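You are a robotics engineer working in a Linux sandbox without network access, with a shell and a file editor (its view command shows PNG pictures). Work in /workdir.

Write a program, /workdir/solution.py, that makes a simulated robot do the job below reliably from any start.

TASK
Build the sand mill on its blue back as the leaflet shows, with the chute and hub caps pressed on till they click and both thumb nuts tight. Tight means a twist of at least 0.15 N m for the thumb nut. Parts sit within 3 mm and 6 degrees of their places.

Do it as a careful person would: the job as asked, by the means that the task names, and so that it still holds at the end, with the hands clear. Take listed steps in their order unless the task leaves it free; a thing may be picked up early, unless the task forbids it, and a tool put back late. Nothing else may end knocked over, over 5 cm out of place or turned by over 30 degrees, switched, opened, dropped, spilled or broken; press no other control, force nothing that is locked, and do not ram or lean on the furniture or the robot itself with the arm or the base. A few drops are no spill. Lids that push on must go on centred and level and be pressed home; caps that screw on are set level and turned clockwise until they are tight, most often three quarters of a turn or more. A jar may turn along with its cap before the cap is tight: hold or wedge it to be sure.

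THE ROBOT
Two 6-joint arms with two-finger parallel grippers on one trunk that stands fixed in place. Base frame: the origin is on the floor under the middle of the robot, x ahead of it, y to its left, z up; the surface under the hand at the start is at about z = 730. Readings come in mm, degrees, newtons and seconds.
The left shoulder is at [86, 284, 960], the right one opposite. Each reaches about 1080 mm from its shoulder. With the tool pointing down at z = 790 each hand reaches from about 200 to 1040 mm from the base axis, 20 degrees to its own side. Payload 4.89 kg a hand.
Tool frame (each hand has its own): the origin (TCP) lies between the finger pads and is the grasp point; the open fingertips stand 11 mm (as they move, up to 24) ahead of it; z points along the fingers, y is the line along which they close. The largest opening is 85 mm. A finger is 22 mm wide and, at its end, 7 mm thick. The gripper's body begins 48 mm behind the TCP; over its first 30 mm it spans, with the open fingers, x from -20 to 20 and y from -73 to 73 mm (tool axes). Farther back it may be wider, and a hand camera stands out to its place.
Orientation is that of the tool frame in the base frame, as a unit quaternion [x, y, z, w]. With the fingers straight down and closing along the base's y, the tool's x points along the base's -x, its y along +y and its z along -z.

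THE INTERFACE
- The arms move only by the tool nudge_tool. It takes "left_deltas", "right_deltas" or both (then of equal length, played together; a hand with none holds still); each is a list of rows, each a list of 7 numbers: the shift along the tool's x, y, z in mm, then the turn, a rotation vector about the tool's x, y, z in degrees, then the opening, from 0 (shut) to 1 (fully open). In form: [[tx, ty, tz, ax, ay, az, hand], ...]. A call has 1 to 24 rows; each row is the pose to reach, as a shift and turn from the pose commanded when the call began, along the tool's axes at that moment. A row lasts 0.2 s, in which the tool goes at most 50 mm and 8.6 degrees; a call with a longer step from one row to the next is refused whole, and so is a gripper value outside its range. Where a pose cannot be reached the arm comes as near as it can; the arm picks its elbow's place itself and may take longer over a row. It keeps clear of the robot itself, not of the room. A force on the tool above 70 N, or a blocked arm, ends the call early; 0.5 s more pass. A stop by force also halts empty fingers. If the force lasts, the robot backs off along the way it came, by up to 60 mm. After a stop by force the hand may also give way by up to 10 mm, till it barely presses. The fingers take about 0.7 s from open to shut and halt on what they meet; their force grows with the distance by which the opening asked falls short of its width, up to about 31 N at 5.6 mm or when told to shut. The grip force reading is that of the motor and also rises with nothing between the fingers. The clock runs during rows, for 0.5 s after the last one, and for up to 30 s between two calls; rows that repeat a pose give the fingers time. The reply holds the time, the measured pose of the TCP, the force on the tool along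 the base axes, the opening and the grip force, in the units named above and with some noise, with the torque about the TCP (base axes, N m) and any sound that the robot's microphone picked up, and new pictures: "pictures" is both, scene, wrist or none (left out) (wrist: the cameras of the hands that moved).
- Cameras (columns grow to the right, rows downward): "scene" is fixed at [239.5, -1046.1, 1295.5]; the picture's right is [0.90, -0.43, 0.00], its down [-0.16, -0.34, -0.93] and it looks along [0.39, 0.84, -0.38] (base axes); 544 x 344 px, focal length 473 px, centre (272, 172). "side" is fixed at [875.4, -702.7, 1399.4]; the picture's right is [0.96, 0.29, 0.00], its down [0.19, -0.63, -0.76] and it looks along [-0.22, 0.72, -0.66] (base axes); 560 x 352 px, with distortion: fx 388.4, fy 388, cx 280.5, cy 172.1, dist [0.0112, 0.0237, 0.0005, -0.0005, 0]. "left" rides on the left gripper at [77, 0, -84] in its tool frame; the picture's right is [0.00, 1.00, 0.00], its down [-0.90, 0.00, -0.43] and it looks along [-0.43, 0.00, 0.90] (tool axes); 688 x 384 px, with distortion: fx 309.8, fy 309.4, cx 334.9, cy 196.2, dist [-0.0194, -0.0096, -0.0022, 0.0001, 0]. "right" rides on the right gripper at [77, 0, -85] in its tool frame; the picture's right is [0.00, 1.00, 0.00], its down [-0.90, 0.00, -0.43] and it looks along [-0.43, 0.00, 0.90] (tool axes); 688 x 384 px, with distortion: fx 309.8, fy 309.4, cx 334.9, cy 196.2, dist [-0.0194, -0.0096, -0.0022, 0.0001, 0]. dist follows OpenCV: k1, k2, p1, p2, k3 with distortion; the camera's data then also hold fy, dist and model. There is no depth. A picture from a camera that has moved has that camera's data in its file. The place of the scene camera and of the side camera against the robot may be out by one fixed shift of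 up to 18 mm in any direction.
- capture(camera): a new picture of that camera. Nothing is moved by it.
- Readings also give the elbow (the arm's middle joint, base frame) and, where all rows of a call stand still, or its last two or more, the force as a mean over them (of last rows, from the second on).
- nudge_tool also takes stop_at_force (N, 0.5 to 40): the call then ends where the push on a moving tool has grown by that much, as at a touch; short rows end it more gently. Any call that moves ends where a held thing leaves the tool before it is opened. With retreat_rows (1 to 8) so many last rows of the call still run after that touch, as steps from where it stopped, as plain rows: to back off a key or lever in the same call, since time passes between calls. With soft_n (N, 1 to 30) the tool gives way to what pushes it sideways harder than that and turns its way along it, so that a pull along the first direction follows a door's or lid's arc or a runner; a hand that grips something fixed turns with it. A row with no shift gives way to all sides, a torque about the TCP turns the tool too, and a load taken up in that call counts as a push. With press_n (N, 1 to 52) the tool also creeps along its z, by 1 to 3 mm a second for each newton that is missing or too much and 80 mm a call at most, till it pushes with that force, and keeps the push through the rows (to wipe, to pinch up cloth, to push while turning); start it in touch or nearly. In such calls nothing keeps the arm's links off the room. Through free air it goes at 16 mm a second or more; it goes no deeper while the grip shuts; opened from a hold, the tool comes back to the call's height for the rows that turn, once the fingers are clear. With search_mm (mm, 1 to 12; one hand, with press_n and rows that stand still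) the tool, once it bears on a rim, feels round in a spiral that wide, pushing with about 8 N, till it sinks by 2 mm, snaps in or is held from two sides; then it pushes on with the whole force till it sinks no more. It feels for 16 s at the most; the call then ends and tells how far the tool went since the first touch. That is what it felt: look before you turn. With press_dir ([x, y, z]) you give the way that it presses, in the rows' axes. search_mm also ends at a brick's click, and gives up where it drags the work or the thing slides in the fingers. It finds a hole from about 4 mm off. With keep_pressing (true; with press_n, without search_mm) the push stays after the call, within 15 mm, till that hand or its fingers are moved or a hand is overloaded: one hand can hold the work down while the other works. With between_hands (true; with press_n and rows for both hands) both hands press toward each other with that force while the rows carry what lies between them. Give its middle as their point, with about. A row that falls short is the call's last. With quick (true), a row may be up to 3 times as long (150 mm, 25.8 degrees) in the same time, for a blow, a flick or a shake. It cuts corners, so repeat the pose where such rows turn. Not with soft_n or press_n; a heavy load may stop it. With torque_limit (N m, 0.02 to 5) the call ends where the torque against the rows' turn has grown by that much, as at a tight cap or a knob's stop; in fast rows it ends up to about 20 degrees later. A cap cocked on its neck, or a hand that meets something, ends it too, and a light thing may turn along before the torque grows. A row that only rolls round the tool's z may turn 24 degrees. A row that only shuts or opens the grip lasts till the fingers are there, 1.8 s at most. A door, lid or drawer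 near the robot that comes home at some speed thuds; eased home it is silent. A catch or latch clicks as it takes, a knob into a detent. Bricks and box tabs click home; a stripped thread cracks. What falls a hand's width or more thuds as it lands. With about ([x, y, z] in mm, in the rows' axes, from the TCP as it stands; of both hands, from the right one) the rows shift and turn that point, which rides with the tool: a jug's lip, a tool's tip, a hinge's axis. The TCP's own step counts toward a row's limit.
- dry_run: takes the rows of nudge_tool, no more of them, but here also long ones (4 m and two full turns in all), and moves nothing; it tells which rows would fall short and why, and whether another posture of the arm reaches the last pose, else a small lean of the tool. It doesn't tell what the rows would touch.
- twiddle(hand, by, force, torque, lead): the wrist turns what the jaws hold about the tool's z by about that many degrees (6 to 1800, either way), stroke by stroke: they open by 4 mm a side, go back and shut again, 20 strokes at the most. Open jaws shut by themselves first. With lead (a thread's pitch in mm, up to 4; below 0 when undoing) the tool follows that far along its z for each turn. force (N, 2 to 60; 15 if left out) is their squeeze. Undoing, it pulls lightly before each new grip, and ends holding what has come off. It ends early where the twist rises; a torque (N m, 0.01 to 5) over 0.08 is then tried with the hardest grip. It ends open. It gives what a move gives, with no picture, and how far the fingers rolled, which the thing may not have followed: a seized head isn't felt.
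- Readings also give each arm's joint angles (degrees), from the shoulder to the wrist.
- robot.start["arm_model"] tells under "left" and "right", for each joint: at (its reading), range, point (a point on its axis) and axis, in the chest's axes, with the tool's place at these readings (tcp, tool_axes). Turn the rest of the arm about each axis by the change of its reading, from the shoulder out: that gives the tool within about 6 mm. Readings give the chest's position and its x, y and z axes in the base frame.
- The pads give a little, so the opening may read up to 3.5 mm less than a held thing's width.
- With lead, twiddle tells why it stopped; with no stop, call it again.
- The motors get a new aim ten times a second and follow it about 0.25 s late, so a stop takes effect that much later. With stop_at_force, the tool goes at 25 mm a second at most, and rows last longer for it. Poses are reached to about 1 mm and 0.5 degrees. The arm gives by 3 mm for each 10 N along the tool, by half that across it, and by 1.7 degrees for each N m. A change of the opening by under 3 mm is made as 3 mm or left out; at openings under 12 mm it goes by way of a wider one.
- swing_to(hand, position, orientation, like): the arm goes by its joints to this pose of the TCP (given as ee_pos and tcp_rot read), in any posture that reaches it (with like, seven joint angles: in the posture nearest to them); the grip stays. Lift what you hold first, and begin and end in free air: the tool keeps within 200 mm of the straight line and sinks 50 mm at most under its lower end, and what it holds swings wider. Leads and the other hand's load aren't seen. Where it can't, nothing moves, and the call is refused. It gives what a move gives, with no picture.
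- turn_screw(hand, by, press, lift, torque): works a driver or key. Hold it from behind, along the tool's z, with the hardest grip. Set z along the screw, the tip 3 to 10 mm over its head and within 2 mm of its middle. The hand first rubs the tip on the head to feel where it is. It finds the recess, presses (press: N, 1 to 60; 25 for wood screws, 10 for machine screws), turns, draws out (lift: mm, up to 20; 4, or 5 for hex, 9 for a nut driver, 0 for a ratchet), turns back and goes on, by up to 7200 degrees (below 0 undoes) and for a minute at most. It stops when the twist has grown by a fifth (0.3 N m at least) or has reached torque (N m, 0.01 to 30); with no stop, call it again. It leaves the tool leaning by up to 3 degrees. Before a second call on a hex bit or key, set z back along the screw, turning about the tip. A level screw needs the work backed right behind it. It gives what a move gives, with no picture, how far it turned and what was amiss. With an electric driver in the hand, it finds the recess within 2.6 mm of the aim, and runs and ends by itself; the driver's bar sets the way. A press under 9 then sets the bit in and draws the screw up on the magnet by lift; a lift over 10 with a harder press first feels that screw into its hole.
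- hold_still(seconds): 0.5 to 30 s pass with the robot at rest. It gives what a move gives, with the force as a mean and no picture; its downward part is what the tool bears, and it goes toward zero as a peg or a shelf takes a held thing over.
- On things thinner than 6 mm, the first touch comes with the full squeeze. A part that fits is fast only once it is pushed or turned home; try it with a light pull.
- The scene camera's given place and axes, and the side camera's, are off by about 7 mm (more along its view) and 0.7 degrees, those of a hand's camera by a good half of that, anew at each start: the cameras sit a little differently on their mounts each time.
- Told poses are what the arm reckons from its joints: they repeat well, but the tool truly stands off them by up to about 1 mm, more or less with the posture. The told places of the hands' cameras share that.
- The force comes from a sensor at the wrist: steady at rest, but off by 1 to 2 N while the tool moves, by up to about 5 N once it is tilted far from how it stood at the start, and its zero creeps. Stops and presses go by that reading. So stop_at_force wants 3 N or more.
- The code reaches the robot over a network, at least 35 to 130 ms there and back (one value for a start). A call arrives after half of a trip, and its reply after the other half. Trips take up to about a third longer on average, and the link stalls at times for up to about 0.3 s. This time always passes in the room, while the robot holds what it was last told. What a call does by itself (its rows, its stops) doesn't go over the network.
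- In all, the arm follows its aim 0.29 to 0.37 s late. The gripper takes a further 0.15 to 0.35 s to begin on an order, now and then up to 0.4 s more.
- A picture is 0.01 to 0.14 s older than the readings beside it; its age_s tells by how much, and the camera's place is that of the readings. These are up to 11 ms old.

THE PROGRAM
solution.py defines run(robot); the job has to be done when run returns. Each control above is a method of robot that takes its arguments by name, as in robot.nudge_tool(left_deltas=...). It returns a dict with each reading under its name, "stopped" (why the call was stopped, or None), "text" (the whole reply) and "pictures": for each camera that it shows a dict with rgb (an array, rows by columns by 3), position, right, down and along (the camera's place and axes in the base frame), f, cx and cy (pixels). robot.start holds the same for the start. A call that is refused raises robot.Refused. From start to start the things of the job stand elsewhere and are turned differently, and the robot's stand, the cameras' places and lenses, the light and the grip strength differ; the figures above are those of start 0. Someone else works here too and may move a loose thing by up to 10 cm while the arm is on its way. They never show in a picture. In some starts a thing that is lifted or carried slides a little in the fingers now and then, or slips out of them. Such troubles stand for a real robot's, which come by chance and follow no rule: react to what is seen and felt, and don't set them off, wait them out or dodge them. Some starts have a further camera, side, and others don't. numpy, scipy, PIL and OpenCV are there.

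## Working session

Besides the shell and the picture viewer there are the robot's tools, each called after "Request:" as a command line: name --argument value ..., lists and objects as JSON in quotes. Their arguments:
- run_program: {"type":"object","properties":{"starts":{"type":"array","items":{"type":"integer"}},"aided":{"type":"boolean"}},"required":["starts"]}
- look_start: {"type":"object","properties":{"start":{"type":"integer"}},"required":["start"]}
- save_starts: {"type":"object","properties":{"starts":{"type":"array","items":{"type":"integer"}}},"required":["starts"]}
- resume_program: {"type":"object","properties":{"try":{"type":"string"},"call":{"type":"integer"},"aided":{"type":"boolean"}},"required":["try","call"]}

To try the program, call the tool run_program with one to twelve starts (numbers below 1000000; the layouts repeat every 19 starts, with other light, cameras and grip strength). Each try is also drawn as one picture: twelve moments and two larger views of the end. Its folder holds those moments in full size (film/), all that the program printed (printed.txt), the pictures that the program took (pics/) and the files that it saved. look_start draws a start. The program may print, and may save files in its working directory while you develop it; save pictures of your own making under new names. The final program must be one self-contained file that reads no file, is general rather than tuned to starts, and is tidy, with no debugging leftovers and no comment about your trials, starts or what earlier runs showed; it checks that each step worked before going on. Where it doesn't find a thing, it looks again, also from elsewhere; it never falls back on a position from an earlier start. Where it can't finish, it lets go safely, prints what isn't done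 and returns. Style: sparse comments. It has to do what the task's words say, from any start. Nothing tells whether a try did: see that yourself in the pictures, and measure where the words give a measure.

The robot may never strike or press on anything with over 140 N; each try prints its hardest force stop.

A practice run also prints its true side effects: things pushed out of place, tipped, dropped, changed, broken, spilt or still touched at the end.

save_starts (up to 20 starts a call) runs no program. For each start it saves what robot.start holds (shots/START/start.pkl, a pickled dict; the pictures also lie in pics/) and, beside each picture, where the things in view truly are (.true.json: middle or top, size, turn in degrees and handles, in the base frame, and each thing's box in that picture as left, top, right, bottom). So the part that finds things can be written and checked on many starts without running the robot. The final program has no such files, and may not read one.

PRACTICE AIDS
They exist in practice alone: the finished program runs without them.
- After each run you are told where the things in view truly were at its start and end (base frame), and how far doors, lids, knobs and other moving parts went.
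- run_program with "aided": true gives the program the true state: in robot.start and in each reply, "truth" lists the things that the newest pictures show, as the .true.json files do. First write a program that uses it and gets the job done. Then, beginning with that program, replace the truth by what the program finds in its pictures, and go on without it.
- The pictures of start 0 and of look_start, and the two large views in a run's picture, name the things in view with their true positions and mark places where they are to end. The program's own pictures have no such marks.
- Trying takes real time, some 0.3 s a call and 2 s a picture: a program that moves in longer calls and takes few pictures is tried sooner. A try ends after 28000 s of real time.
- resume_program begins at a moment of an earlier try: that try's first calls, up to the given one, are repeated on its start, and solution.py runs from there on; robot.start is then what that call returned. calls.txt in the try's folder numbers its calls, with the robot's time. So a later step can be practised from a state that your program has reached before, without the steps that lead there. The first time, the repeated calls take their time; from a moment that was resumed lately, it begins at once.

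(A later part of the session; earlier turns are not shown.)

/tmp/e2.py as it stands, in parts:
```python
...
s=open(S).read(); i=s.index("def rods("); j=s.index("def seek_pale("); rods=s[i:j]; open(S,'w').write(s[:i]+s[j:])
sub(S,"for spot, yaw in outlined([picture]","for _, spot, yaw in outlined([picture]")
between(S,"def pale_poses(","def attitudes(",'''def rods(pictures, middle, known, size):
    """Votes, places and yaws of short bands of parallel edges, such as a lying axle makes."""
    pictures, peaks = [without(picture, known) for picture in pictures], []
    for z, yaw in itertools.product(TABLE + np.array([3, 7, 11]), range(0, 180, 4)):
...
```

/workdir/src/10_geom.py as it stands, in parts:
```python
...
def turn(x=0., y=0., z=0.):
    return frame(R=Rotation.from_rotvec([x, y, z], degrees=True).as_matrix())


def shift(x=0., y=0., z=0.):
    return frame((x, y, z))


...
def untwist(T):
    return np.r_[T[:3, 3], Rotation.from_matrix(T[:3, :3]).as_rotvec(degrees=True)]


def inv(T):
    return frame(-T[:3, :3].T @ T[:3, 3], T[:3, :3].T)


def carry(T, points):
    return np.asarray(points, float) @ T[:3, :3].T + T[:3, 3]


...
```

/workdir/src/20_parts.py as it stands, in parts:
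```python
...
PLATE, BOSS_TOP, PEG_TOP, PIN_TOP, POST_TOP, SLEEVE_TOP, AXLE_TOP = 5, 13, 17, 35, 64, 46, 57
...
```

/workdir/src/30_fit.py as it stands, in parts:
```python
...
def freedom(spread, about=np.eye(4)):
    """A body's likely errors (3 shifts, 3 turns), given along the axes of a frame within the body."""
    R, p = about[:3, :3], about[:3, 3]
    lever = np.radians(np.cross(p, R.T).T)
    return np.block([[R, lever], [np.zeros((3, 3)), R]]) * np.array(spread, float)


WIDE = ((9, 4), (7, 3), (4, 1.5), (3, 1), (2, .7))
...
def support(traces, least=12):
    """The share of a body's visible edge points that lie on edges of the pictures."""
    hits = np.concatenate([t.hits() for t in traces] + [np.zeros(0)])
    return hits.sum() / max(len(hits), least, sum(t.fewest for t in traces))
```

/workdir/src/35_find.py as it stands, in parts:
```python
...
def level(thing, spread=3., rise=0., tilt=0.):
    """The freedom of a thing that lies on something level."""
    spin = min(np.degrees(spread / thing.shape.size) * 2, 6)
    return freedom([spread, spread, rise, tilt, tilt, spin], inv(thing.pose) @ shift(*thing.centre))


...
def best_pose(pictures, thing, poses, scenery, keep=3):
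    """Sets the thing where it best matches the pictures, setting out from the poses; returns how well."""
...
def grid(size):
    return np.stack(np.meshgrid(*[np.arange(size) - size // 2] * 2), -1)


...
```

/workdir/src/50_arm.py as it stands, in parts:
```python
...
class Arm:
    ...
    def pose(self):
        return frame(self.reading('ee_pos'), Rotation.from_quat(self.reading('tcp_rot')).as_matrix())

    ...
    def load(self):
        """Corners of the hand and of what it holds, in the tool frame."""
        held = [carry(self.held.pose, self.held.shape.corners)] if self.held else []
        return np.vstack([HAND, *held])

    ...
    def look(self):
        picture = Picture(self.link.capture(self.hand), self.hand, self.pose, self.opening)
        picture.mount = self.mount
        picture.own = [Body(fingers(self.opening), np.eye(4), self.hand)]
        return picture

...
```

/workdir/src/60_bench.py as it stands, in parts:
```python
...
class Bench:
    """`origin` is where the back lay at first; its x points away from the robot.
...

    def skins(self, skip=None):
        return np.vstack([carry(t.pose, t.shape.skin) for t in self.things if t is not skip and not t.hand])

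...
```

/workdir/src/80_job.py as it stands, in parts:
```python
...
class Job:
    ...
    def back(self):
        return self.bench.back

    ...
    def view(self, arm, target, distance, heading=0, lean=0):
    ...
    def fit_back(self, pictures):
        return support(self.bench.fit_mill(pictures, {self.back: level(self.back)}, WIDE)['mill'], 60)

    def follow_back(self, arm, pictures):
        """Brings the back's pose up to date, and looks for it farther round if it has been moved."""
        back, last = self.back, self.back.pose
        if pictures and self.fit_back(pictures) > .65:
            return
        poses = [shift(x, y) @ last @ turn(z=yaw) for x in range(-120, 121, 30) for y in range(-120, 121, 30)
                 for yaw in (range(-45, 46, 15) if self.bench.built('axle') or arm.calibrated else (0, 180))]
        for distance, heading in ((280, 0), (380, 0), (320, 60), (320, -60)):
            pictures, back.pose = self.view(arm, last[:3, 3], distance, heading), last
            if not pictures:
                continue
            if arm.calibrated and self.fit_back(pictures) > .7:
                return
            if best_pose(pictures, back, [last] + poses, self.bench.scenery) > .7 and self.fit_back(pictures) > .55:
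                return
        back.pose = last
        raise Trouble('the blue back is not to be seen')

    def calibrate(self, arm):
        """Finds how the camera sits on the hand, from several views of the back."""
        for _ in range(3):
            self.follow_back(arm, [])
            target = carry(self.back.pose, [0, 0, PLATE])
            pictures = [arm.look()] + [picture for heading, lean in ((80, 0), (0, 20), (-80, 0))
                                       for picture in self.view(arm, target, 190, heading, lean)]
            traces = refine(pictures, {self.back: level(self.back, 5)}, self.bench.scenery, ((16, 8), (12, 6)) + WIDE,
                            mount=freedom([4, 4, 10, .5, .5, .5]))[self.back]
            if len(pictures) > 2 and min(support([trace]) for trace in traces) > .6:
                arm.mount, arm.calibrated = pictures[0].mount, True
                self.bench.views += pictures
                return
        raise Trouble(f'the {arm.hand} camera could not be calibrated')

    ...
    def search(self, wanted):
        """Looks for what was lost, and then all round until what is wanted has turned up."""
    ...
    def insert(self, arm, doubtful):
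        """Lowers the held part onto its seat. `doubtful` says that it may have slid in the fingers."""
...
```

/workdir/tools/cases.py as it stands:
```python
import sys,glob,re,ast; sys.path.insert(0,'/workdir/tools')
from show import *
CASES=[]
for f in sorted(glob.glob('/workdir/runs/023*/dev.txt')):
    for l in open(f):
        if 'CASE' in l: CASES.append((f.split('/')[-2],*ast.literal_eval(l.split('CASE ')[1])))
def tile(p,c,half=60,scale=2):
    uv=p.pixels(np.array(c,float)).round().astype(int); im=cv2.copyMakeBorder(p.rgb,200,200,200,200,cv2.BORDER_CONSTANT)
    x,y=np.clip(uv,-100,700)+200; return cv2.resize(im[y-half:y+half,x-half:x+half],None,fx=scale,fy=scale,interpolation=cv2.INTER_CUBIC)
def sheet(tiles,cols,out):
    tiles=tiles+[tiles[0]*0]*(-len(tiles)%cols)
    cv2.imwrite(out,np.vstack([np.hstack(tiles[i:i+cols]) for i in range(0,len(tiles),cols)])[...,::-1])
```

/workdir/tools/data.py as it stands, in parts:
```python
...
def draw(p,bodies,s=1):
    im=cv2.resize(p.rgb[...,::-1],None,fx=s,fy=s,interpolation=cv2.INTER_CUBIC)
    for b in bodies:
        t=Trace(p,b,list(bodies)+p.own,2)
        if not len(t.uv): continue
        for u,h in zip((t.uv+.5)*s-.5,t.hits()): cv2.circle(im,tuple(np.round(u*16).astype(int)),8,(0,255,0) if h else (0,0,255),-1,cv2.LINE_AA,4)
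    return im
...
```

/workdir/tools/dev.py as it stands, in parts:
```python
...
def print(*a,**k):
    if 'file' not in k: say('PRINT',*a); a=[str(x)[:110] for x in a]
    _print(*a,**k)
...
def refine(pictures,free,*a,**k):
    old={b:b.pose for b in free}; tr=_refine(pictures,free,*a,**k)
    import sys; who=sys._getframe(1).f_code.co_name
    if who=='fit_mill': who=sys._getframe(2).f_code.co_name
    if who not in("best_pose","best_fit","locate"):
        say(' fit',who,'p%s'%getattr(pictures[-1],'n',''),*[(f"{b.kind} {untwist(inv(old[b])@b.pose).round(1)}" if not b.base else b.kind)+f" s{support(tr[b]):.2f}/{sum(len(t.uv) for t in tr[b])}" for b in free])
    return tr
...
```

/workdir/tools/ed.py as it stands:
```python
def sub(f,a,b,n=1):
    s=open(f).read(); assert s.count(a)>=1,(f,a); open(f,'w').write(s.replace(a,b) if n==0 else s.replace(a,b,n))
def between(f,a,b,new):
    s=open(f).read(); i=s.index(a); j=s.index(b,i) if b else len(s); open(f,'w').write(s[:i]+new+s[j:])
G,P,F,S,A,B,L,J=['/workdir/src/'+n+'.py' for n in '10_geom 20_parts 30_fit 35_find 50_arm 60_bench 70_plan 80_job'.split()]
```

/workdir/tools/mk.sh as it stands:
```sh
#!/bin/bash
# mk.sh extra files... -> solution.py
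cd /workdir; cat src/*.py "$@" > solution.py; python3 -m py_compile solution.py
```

View /workdir/v/s.png

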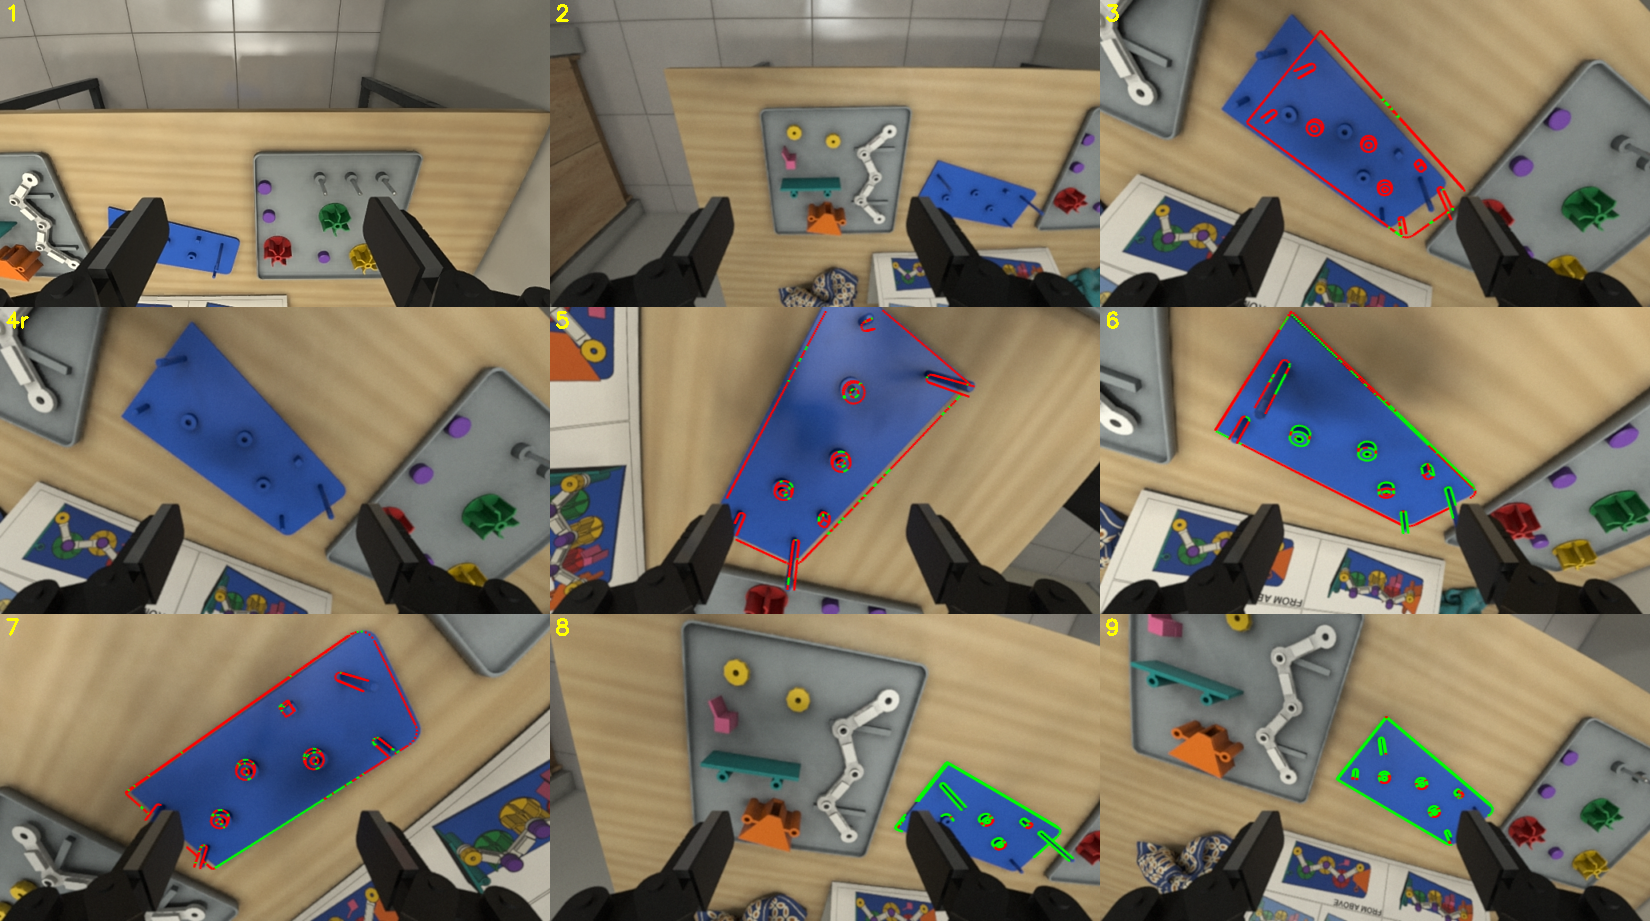

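```bash
cd /workdir && grep "calibrate" runs/031_start238/dev.txt | cut -c1-120; cat > /tmp/c.py <<'E'
import sys; sys.path.insert(0,'/workdir/tools')
from offline import *
from data import tile as grid
run='031_start238'; ims=[]
for ns in ((14,15,16,17),(34,35,36,37)):
    ps=[load(run,n) for n in ns]; T=ps[0][1]; ps=[p for p,_ in ps]; back=T[0]; m=ps[0].mount
    tr=refine(ps,{back:level(back,5)},[back],((16,8),(12,6))+WIDE,mount=freedom([4,4,10,.5,.5,.5]))[back]
    print([round(support([t]),2) for t in tr],[len(t.uv) for t in tr],untwist(inv(m)@ps[0].mount),back.pose[:3,3])
    if not ims: ims=[draw(p,[back],1.2) for p in ps]
p=load(run,65)[0]; print('final',untwist(inv(m)@p.mount))
cv2.imwrite('/workdir/v/s.png',grid(ims,2))
E
python3 /tmp/c.py
```

```text
[3 t3 r6]  calibrate r
[12 t17 r25]    fit calibrate p7 back [3.1 1.  0.  0.  0.  0.2] s0.93/4064
[17 t26 r36]  calibrate l
[32 t51 r67]    fit calibrate p17 back [ 5.4 -9.   0.   0.   0.  -0. ] s0.89/3707
[48 t78 r90]  calibrate l
[64 t104 r114]  calibrate l
[79 t130 r150]    fit calibrate p37 back [ 5.2 -8.2  0.   0.   0.  -0.1] s0.88/3738
[95 t156 r187]  calibrate l
[111 t183 r221]  calibrate l
[126 t208 r255]    fit calibrate p57 back [ 5.1 -9.2  0.   0.   0.  -0.1] s0.90/3719
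[np.float64(0.98), np.float64(0.58), np.float64(0.98), np.float64(0.97)] [985, 788, 1053, 881] [ 1.37  1.95 13.25 -0.47  0.17 -0.11] [825.07 -19.95 730.  ]
[np.float64(0.97), np.float64(0.54), np.float64(0.97), np.float64(0.97)] [1001, 790, 1065, 882] [ 1.97  1.68 13.19 -0.46  0.06 -0.07] [825.29 -19.75 730.  ]
final [ 1.64  2.07 13.56 -0.54  0.06 -0.06]
```

View /workdir/v/s.png

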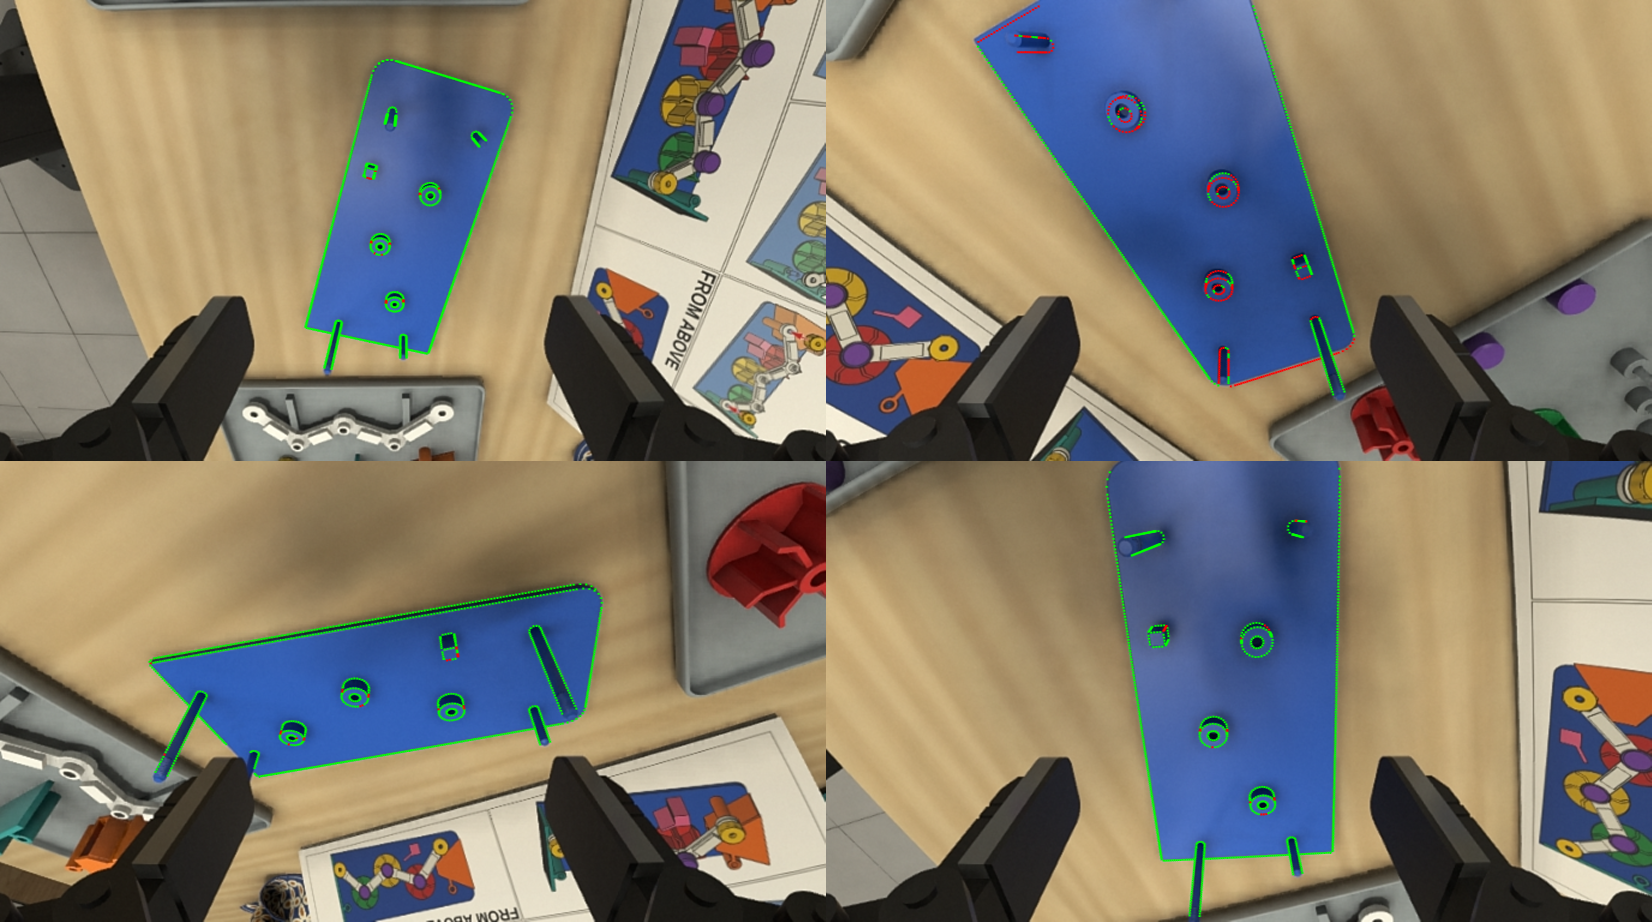

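```bash
cd /workdir && cat > /tmp/e.py <<'E'
exec(open('/workdir/tools/ed.py').read())
sub(B,"    def skins(self, skip=None):",'''    def fit_mount(self, pictures, poses):
        """Fits the back and the camera's place on the hand to several views; returns the worst view's support."""
        tools, told = [p.tool for p in pictures], pictures[0].mount

        def fit(mount, pose):
            self.back.pose = pose
            for picture, tool in zip(pictures, tools):
                picture.tool, picture.mount = tool, mount
            traces = refine(pictures, {self.back: level(self.back, 5)}, self.scenery, ((16, 8), (12, 6)) + WIDE,
                            mount=freedom([4, 4, 10, .5, .5, .5]))[self.back]
            return [support([trace]) for trace in traces], pictures[0].mount, self.back.pose
        results = [fit(told @ shift(z=depth), pose) for depth in (0, 11, -11) for pose in poses]
        return min(fit(*max(results, key=lambda r: sum(r[0]))[1:])[0], default=0)

    def skins(self, skip=None):''')
between(J,"            self.follow_back(arm, [])\n            target = carry","                arm.mount, arm.calibrated",'''            before = self.back.pose
            self.follow_back(arm, [])
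            target, poses = carry(self.back.pose, [0, 0, PLATE]), [before, self.back.pose, self.back.pose @ turn(z=180)]
            pictures = [arm.look()] + [picture for heading, lean in ((80, 0), (0, 20), (-80, 0))
                                       for picture in self.view(arm, target, 190, heading, lean)]
            if len(pictures) > 2 and self.bench.fit_mount(pictures, poses) > least:
''')
sub(J,"""        for _ in range(3):
            before = self.back.pose""","""        for least in (.75, .65, .55):
            before = self.back.pose""")
sub(J,"""            if best_pose(pictures, back, [last] + poses, self.bench.scenery) > .7 and self.fit_back(pictures) > .55:
                return
""","""            if (best_pose(pictures, back, [last] + poses, self.bench.scenery) > .7
                    and (self.fit_back(pictures) > .55 or not arm.calibrated)):
                return
""")
E
python3 /tmp/e.py; sed -n '/^def merit/,/^def seek(/p' src/35_find.py; cat > /tmp/c.py <<'E'
import sys,re; sys.path.insert(0,'/workdir/tools')
from offline import *
from multiprocessing import Pool
def one(a):
    run,n=a
    ps=[load(run,k) for k in range(n-3,n+1)]; T=ps[0][1]; ps=[p for p,_ in ps]; back=T[0]; m=ps[0].mount; b=Bench(back); t=time.time()
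    if len({p.hand for p in ps})>1: return run,'short'
    s=b.fit_mount(ps,[back.pose,back.pose@turn(z=180)]); old=load(run,n+1)[0]
    return f"{run} {ps[0].hand[0]} {s:.2f} {untwist(inv(m)@ps[0].mount).round(1)} vs old {untwist(inv(old.mount)@ps[0].mount).round(1) if old.hand==ps[0].hand else ''} {time.time()-t:.0f}s"
jobs=[(d.split('/')[-2],int(n)) for d in sorted(glob.glob('/workdir/runs/0[23][0-9]_*/dev.txt')) if not re.search('/02[0-389]_',d) for n in re.findall(r'fit calibrate p(\d+)',open(d).read())]
with Pool(4) as P_:
    for r in P_.imap(one,jobs): print(r,flush=True)
E
OMP_NUM_THREADS=1 timeout 560 python3 /tmp/c.py
```

```text
def merit(thing, colour, edges):
    """A score from likeness and support; about 1 and more is a find. Pale things go more by their edges."""
    return colour / 2 + edges + .2 if thing.colour == 'white' else colour + edges / 2


def best_pose(pictures, thing, poses, scenery, keep=3):
    """Sets the thing where it best matches the pictures, setting out from the poses; returns how well."""
    def score(pose):
        thing.pose = pose
        return likeness(pictures, thing)
    starts, results = [], [(0, 0, poses[0])]
    for value, i in sorted(((score(pose), i) for i, pose in enumerate(poses)), reverse=True):
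        if value > .15 and len(starts) < keep and all(
                norm(untwist(inv(pose) @ poses[i])) > 14 + thing.shape.size / 10 or pose[2, 3] != poses[i][2, 3]
                for pose in starts):
            starts.append(poses[i])
    for thing.pose in starts:
        if thing.colour != 'white' and climb(pictures, thing, slides(thing)) < max(.4, results[0][1] - .15):
            continue
        clearest = sorted(pictures, key=lambda p: -overlap(p, thing)[0])[:2]
        edges = support(refine(clearest, {thing: level(thing)}, scenery, WIDE[1:] if thing.colour == 'white' else NEAR)[thing])
        value = likeness(pictures, thing, strict=True)
        results = sorted(results + [(merit(thing, value, edges), value, thing.pose)], key=lambda r: -r[0])
    thing.pose = results[0][2]
    return results[0][0]


def distinct(found):
    found = sorted(found, key=lambda f: -f[0])
    return [(score, thing) for i, (score, thing) in enumerate(found)
            if all(norm(thing.centre - other.centre) > thing.shape.size for _, other in found[:i])]


def in_the_open(spot, picture, scenery):
    """Whether a spot is within reach and not just something drawn on the leaflet."""
    return norm(spot[:2]) < 1300 and not any(b.shape.hides(carry(inv(b.pose), [spot]), inv(picture.sees(b))[:3, 3], 0)[0]
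                                             for b in scenery if b.kind == 'leaflet')


def seek(pictures, kind, colour, floors, scenery, rests=(np.eye(4),)):
024_start78 r 0.96 [ 0.6 -2.6 -5.3 -0.1  0.1  0. ] vs old [-0. -0. -0. -0.  0. -0.] 6s
024_start78 l 0.91 [ 1.4  0.2 -0.5 -0.3  0.4 -0. ] vs old [-0.1 -0.  -0.  -0.   0.  -0. ] 6s
024_start89 r 0.80 [-0.4 -2.9  1.3 -0.   0.1 -0.3] vs old [-0.1 -0.   0.  -0.   0.  -0. ] 4s
024_start89 l 0.93 [ 3.6  1.3 -3.5  0.1  0.2 -0. ] vs old [-0.  0. -0.  0. -0.  0.] 6s
024_start90 r 0.91 [ 0.7  2.1  2.5 -0.5  0.4  0. ] vs old [-0.1 -0.   0.  -0.   0.  -0. ] 4s
024_start90 l 0.96 [2.2 0.4 2.6 0.2 0.4 0.1] vs old [-0.  0. -0.  0.  0. -0.] 5s
024_start98 l 0.94 [ 1.6  0.9 -3.  -0.4  0.3 -0.3] vs old [-0.2 -0.1  0.  -0.   0.1 -0.1] 5s
025_start205 r 0.88 [-0.5  1.1  1.8  0.  -0.2  0.6] vs old [ 0.2 -0.  -0.  -0.  -0.1  0.1] 6s
025_start205 l 0.90 [-2.1  1.  -3.  -0.2 -0.   0.2] vs old [ 0.1 -0.   0.  -0.  -0.   0. ] 5s
025_start206 r 0.91 [ 1.6 -1.1 13.2 -0.5 -0.4  1. ] vs old [ 0.5 -0.   0.  -0.  -0.1  0.2] 8s
025_start206 l 0.93 [-4.2  3.6  4.7  0.5  0.5 -0.2] vs old [-0.3  0.   0.   0.   0.1 -0.1] 4s
025_start78 r 0.95 [ 0.2 -2.5 -5.3 -0.1  0.2  0.1] vs old [-0. -0. -0. -0.  0. -0.] 8s
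025_start78 l 0.89 [ 0.9 -0.  -0.5 -0.4  0.5 -0.2] vs old [-0.2 -0.  -0.  -0.   0.  -0.1] 3s
025_start89 r 0.79 [-0.2 -2.7  1.2 -0.  -0.  -0.3] vs old [-0.1 -0.   0.  -0.   0.  -0. ] 3s
025_start89 l 0.93 [ 3.4  1.4 -3.4  0.1  0.2 -0.1] vs old [-0.  0. -0.  0.  0. -0.] 5s
026_start209 r 0.89 [-0.8 -1.4 -0.2 -0.2 -0.5  0.3] vs old [ 0.3 -0.1  0.  -0.  -0.1  0.1] 6s
026_start209 l 0.88 [-2.  -0.8 -3.2 -0.1  0.4 -0. ] vs old [-0.2 -0.   0.  -0.   0.  -0.1] 5s
026_start210 r 0.94 [ 0.3  2.1  2.7 -0.4 -0.5  0. ] vs old [ 0.2 -0.   0.  -0.  -0.1  0.1] 6s
026_start210 l 0.95 [-3.3 -2.   4.7  0.1 -0.   0.2] vs old [ 0. -0. -0. -0. -0.  0.] 7s
026_start215 r 0.92 [ 1.6 -0.3 -1.4  0.  -0.6 -0.1] vs old [ 0.2 -0.  -0.  -0.  -0.   0.1] 6s
026_start215 l 0.96 [-0.2 -1.1  7.3 -0.2  0.4 -0.6] vs old [-0.3 -0.   0.  -0.   0.1 -0.1] 4s
026_start216 r 0.93 [-2.4 -1.3 -5.9 -0.4  0.1  0. ] vs old [-0. -0. -0. -0.  0. -0.] 8s
026_start216 l 0.90 [-5.4  0.3  5.9 -0.5  0.4 -0.3] vs old [-0.3 -0.   0.  -0.   0.1 -0.1] 7s
027_start211 r 0.96 [-5.6 -1.6  5.8 -0.3 -0.  -0.3] vs old [-0.2 -0.  -0.  -0.   0.  -0.1] 6s
027_start211 l 0.89 [-4.  -5.4  0.3  0.3  0.7  0.2] vs old [-0.2  0.  -0.   0.   0.  -0.1] 3s
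027_start212 l 0.96 [ 3.5 -2.4 -1.1 -0.2  0.3 -0.2] vs old [-0.1 -0.  -0.  -0.   0.  -0. ] 4s
027_start215 r 0.91 [ 1.3 -0.2 -1.5  0.  -0.5 -0.2] vs old [ 0.1 -0.  -0.  -0.  -0.   0. ] 5s
027_start215 l 0.97 [ 0.2 -1.6  7.3 -0.3  0.2 -0.4] vs old [-0.2 -0.   0.  -0.   0.1 -0.1] 5s
027_start218 r 0.89 [ 0.4 -4.5  3.5  0.2  0.  -0.1] vs old [-0. -0. -0. -0.  0. -0.] 5s
027_start218 l 0.94 [-0.7 -0.3 -2.  -0.3  0.2 -0.4] vs old [-0.3 -0.   0.  -0.   0.1 -0.1] 3s
030_start228 r 0.91 [-2.  -3.2  6.6 -0.2 -0.1  0.3] vs old [ 0.1 -0.   0.  -0.  -0.   0.1] 6s
030_start228 l 0.89 [-3.4 -0.1 -0.8  0.1  0.1 -0.4] vs old [-0.3 -0.   0.  -0.   0.1 -0.1] 5s
030_start229 r 0.95 [ 0.2  1.6  2.2 -0.3 -0.3 -0. ] vs old [ 0.1 -0.   0.  -0.  -0.   0. ] 4s
030_start229 l 0.89 [ 1.5  4.6 -3.6 -0.4  0.6  0.1] vs old [-0.1 -0.  -0.  -0.   0.  -0. ] 6s
030_start234 r 0.92 [-1.5 -2.7  0.5 -0.2 -0.1 -0. ] vs old [-0. -0.  0. -0.  0. -0.] 2s
030_start234 l 0.93 [ 0.  -3.5  8.5 -0.1 -0.1  0.3] vs old [ 0.1 -0.   0.  -0.  -0.   0. ] 7s
030_start237 r 0.91 [-3.   1.7 -7.  -0.   0.3  0.1] vs old [-0.1  0.  -0.   0.   0.  -0. ] 7s
030_start237 l 0.92 [ 3.1 -0.5  0.1 -0.3  0.1 -0. ] vs old [ 0. -0. -0. -0. -0.  0.] 3s
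031_start238 r 0.89 [-0.6  0.6 -0.6 -0.5 -0.1 -0.1] vs old [-0. -0.  0. -0.  0. -0.] 6s
031_start238 l 0.96 [ 1.5  2.7 13.7 -0.5  0.1 -0. ] vs old [ 1.5  2.7 13.7 -0.5  0.1 -0. ] 6s
031_start238 l 0.96 [ 1.9  2.5 13.7 -0.5  0.1 -0. ] vs old [ 1.9  2.5 13.7 -0.5  0.1 -0. ] 7s
031_start238 l 0.96 [ 1.8  2.5 13.9 -0.5  0.  -0. ] vs old [ 0.1  0.5  0.3 -0.  -0.   0.1] 4s
031_start239 r 0.92 [-0.2 -3.1 -8.2  0.   0.1  0.4] vs old [ 0.1 -0.  -0.  -0.  -0.   0. ] 6s
031_start239 l 0.94 [-2.6  1.8  9.7 -0.3  0.   0.2] vs old [ 0.  0.  0. -0. -0.  0.] 6s
031_start240 r 0.94 [-0.1 -0.2 -4.5 -0.2  0.1  0.4] vs old [ 0.1 -0.   0.  -0.  -0.   0. ] 4s
031_start240 l 0.93 [-1.8 -0.3  4.2 -0.1  0.  -0.1] vs old [-0.1 -0.   0.  -0.   0.  -0. ] 3s
031_start245 r 0.94 [ 1.  -1.2  0.1 -0.3 -0.2  0. ] vs old [ 0.1 -0.   0.  -0.  -0.   0. ] 3s
031_start245 l 0.95 [-0.2 -1.  -0.9 -0.3  0.3 -0.5] vs old [-0.3 -0.   0.  -0.   0.1 -0.1] 3s
```

```bash
cd /workdir && tools/mk.sh tools/dev.py; python3 -c "import solution"; cp -r src old/src_k
```

```text
(no output)
```

Request:
run_program --starts '[233,235,246,231]' --aided true

```text
start 233: the program ran to its end; ended at 1068 s after 554 calls; force stops 0; side effects: none; picture: runs/032_start233/film.png
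truly, at the start (base frame, mm): sand mill back middle [787.0, 55.0, 762.0], turned 120.0 degrees; cross bar middle [764.0, -205.0, 748.0], turned -94.0 degrees; steel axle middle [668.0, 391.0, 760.0], turned -90.0 degrees; red paddle wheel middle [874.0, 221.0, 749.0], turned -62.0 degrees; steel axle middle [668.0, 341.0, 760.0], turned -90.0 degrees; yellow paddle wheel middle [859.0, 326.0, 749.0], turned 146.0 degrees; steel axle middle [668.0, 291.0, 760.0], turned -90.0 degrees; green paddle wheel middle [756.0, 330.0, 749.0], turned -171.0 degrees; sand hopper middle [834.0, -314.0, 754.0], turned 12.0 degrees; mill foot middle [766.0, -324.0, 754.0], turned -94.0 degrees; hub cap middle [789.0, 412.0, 740.0], turned -146.0 degrees; hub cap middle [760.0, 212.0, 740.0], turned -57.0 degrees; hub cap middle [699.0, 242.0, 740.0], turned -126.0 degrees; sand chute middle [700.0, -357.0, 751.0], turned -94.0 degrees; thumb nut middle [671.0, -262.0, 741.0], turned -173.0 degrees; thumb nut middle [656.0, -343.0, 741.0], turned -94.0 degrees
truly, at the end (base frame, mm): sand mill back middle [727.0, 19.0, 762.0], turned 69.0 degrees; cross bar middle [732.0, 6.0, 782.0], turned 69.0 degrees; red paddle wheel middle [696.0, 44.0, 758.0], turned -111.0 degrees; yellow paddle wheel middle [735.0, 1.0, 758.0], turned 114.0 degrees; green paddle wheel middle [793.0, 6.0, 758.0], turned 174.0 degrees; sand hopper middle [636.0, 54.0, 755.0], turned 69.0 degrees; mill foot middle [829.0, -20.0, 755.0], turned 69.0 degrees; hub cap middle [735.0, 0.0, 788.0], turned -107.0 degrees; hub cap middle [793.0, 5.0, 788.0], turned -7.0 degrees; hub cap middle [696.0, 43.0, 788.0], turned -147.0 degrees; sand chute middle [682.0, 1.0, 752.0], turned 68.0 degrees; thumb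 nut middle [815.0, -48.0, 789.0], turned -111.0 degrees; thumb nut middle [634.0, 21.0, 789.0], turned -108.0 degrees; wheel tray middle [763.0, 316.0, 738.0], turned -90.0 degrees; hopper tray middle [759.0, -278.0, 737.0], turned -94.0 degrees
END 0 left; t 1068 real 2304

start 235: the program ran to its end; ended at 532 s after 290 calls; force stops 0; side effects: none; picture: runs/032_start235/film.png
truly, at the start (base frame, mm): sand mill back middle [907.0, 136.0, 762.0], turned 101.0 degrees; cross bar middle [864.0, -103.0, 748.0], turned -92.0 degrees; steel axle middle [773.0, 491.0, 760.0], turned -90.0 degrees; red paddle wheel middle [1057.0, 454.0, 745.0], turned -116.0 degrees; steel axle middle [773.0, 441.0, 760.0], turned -90.0 degrees; yellow paddle wheel middle [900.0, 506.0, 749.0], turned 99.0 degrees; steel axle middle [773.0, 391.0, 760.0], turned -90.0 degrees; green paddle wheel middle [908.0, 416.0, 749.0], turned -56.0 degrees; sand hopper middle [949.0, -258.0, 754.0], turned 82.0 degrees; mill foot middle [871.0, -222.0, 754.0], turned -92.0 degrees; hub cap middle [830.0, 390.0, 740.0], turned 119.0 degrees; hub cap middle [888.0, 339.0, 740.0], turned -90.0 degrees; hub cap middle [782.0, 249.0, 736.0], turned 99.0 degrees; sand chute middle [806.0, -257.0, 751.0], turned -92.0 degrees; thumb nut middle [820.0, 19.0, 737.0], turned 10.0 degrees; thumb nut middle [761.0, -244.0, 741.0], turned -92.0 degrees
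truly, at the end (base frame, mm): sand mill back middle [752.0, 100.0, 762.0], turned 8.0 degrees; cross bar middle [864.0, -103.0, 748.0], turned -92.0 degrees; steel axle middle [773.0, 36.0, 761.0], turned -111.0 degrees; red paddle wheel middle [758.0, 139.0, 758.0], turned -112.0 degrees; steel axle middle [758.0, 139.0, 761.0], turned -102.0 degrees; yellow paddle wheel middle [740.0, 84.0, 758.0], turned -52.0 degrees; steel axle middle [740.0, 84.0, 761.0], turned -112.0 degrees; green paddle wheel middle [773.0, 37.0, 758.0], turned -67.0 degrees; sand hopper middle [949.0, -258.0, 754.0], turned 82.0 degrees; mill foot middle [811.0, -170.0, 754.0], turned -149.0 degrees; hub cap middle [830.0, 390.0, 740.0], turned 119.0 degrees; hub cap middle [888.0, 339.0, 740.0], turned -90.0 degrees; hub cap middle [782.0, 249.0, 736.0], turned 99.0 degrees; sand chute middle [714.0, 131.0, 752.0], turned 8.0 degrees; thumb nut middle [818.0, 466.0, 741.0], turned 41.0 degrees; thumb nut middle [761.0, -244.0, 741.0], turned -92.0 degrees
Trying again: the hopper cannot be taken to its place.
Trying again: the hopper cannot be taken to its place.
Trying again: the hopper cannot be taken to its place.
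Trying again: the hopper cannot be taken to its place.
Trying again: the hopper cannot be taken to its place.
Trying again: the hopper cannot be taken to its place.
Trying again: the hopper cannot be taken to its place.
Gave up: the hopper cannot be taken to its place. Not done: hopper, foot, bar, nut, nut, cap, cap, cap.
END 8 left; t 532 real 823

start 246: the program ran to its end; ended at 985 s after 550 calls; force stops 0; side effects: none; picture: runs/032_start246/film.png
truly, at the start (base frame, mm): sand mill back middle [799.0, 45.0, 762.0], turned -58.0 degrees; cross bar middle [818.0, -192.0, 748.0], turned -90.0 degrees; steel axle middle [730.0, 392.0, 760.0], turned -88.0 degrees; red paddle wheel middle [941.0, 244.0, 749.0], turned -13.0 degrees; steel axle middle [732.0, 342.0, 760.0], turned -88.0 degrees; yellow paddle wheel middle [895.0, 385.0, 749.0], turned -106.0 degrees; steel axle middle [734.0, 292.0, 760.0], turned -88.0 degrees; green paddle wheel middle [816.0, 316.0, 749.0], turned 33.0 degrees; sand hopper middle [899.0, -314.0, 754.0], turned -90.0 degrees; mill foot middle [828.0, -310.0, 754.0], turned -90.0 degrees; hub cap middle [725.0, 430.0, 740.0], turned -36.0 degrees; hub cap middle [748.0, 261.0, 740.0], turned -60.0 degrees; hub cap middle [766.0, 212.0, 740.0], turned 58.0 degrees; sand chute middle [765.0, -347.0, 751.0], turned -90.0 degrees; thumb nut middle [720.0, -276.0, 741.0], turned -90.0 degrees; thumb nut middle [720.0, -336.0, 741.0], turned -90.0 degrees
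truly, at the end (base frame, mm): sand mill back middle [740.0, 21.0, 762.0], turned -8.0 degrees; cross bar middle [729.0, 14.0, 782.0], turned -8.0 degrees; steel axle middle [724.0, 9.0, 761.0], turned -128.0 degrees; red paddle wheel middle [758.0, 57.0, 758.0], turned -38.0 degrees; steel axle middle [742.0, -46.0, 761.0], turned -113.0 degrees; yellow paddle wheel middle [724.0, 10.0, 758.0], turned 172.0 degrees; steel axle middle [757.0, 56.0, 761.0], turned -97.0 degrees; green paddle wheel middle [742.0, -46.0, 758.0], turned -8.0 degrees; sand hopper middle [753.0, 117.0, 755.0], turned -8.0 degrees; mill foot middle [725.0, -88.0, 755.0], turned -8.0 degrees; hub cap middle [742.0, -46.0, 788.0], turned 24.0 degrees; hub cap middle [757.0, 57.0, 788.0], turned -53.0 degrees; hub cap middle [724.0, 10.0, 788.0], turned 116.0 degrees; sand chute middle [712.0, 61.0, 752.0], turned -8.0 degrees; thumb nut middle [694.0, -80.0, 789.0], turned -112.0 degrees; thumb nut middle [722.0, 112.0, 789.0], turned -26.0 degrees
END 0 left; t 985 real 2131

start 231: the program ran to its end; ended at 818 s after 389 calls; force stops 0; side effects: none; picture: runs/032_start231/film.png
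truly, at the start (base frame, mm): sand mill back middle [592.0, 550.0, 762.0], turned 148.0 degrees; cross bar middle [762.0, 333.0, 748.0], turned -39.0 degrees; steel axle middle [270.0, 682.0, 760.0], turned -45.0 degrees; red paddle wheel middle [517.0, 691.0, 749.0], turned -43.0 degrees; steel axle middle [305.0, 646.0, 760.0], turned -45.0 degrees; yellow paddle wheel middle [382.0, 829.0, 749.0], turned 83.0 degrees; steel axle middle [341.0, 611.0, 760.0], turned -45.0 degrees; green paddle wheel middle [456.0, 752.0, 749.0], turned -87.0 degrees; sand hopper middle [902.0, 334.0, 754.0], turned -22.0 degrees; mill foot middle [861.0, 267.0, 754.0], turned -39.0 degrees; hub cap middle [397.0, 714.0, 740.0], turned 58.0 degrees; hub cap middle [492.0, 651.0, 740.0], turned 179.0 degrees; hub cap middle [402.0, 554.0, 740.0], turned 81.0 degrees; sand chute middle [850.0, 194.0, 751.0], turned -39.0 degrees; thumb nut middle [615.0, 359.0, 737.0], turned 114.0 degrees; thumb nut middle [813.0, 166.0, 741.0], turned -39.0 degrees
truly, at the end (base frame, mm): sand mill back middle [554.0, 453.0, 762.0], turned 85.0 degrees; cross bar middle [762.0, 333.0, 748.0], turned -39.0 degrees; steel axle middle [631.0, 461.0, 745.0], turned -74.0 degrees; red paddle wheel middle [517.0, 691.0, 749.0], turned -43.0 degrees; steel axle middle [517.0, 468.0, 761.0], turned -81.0 degrees; yellow paddle wheel middle [382.0, 829.0, 749.0], turned 83.0 degrees; steel axle middle [567.0, 438.0, 761.0], turned -80.0 degrees; green paddle wheel middle [456.0, 752.0, 749.0], turned -87.0 degrees; sand hopper middle [902.0, 334.0, 754.0], turned -22.0 degrees; mill foot middle [861.0, 267.0, 754.0], turned -39.0 degrees; hub cap middle [397.0, 714.0, 740.0], turned 58.0 degrees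; hub cap middle [492.0, 651.0, 740.0], turned 179.0 degrees; hub cap middle [402.0, 554.0, 740.0], turned 81.0 degrees; sand chute middle [850.0, 194.0, 751.0], turned -39.0 degrees; thumb nut middle [615.0, 359.0, 737.0], turned 114.0 degrees; thumb nut middle [813.0, 166.0, 741.0], turned -39.0 degrees
Trying again: the axle did not go onto its seat.
Trying again: the axle is not on its seat.
Gave up: the axle was not found. Not done: axle, chute, wheel, wheel, wheel, hopper, foot, bar, nut, nut, cap,
END 13 left; t 818 real 1182
```

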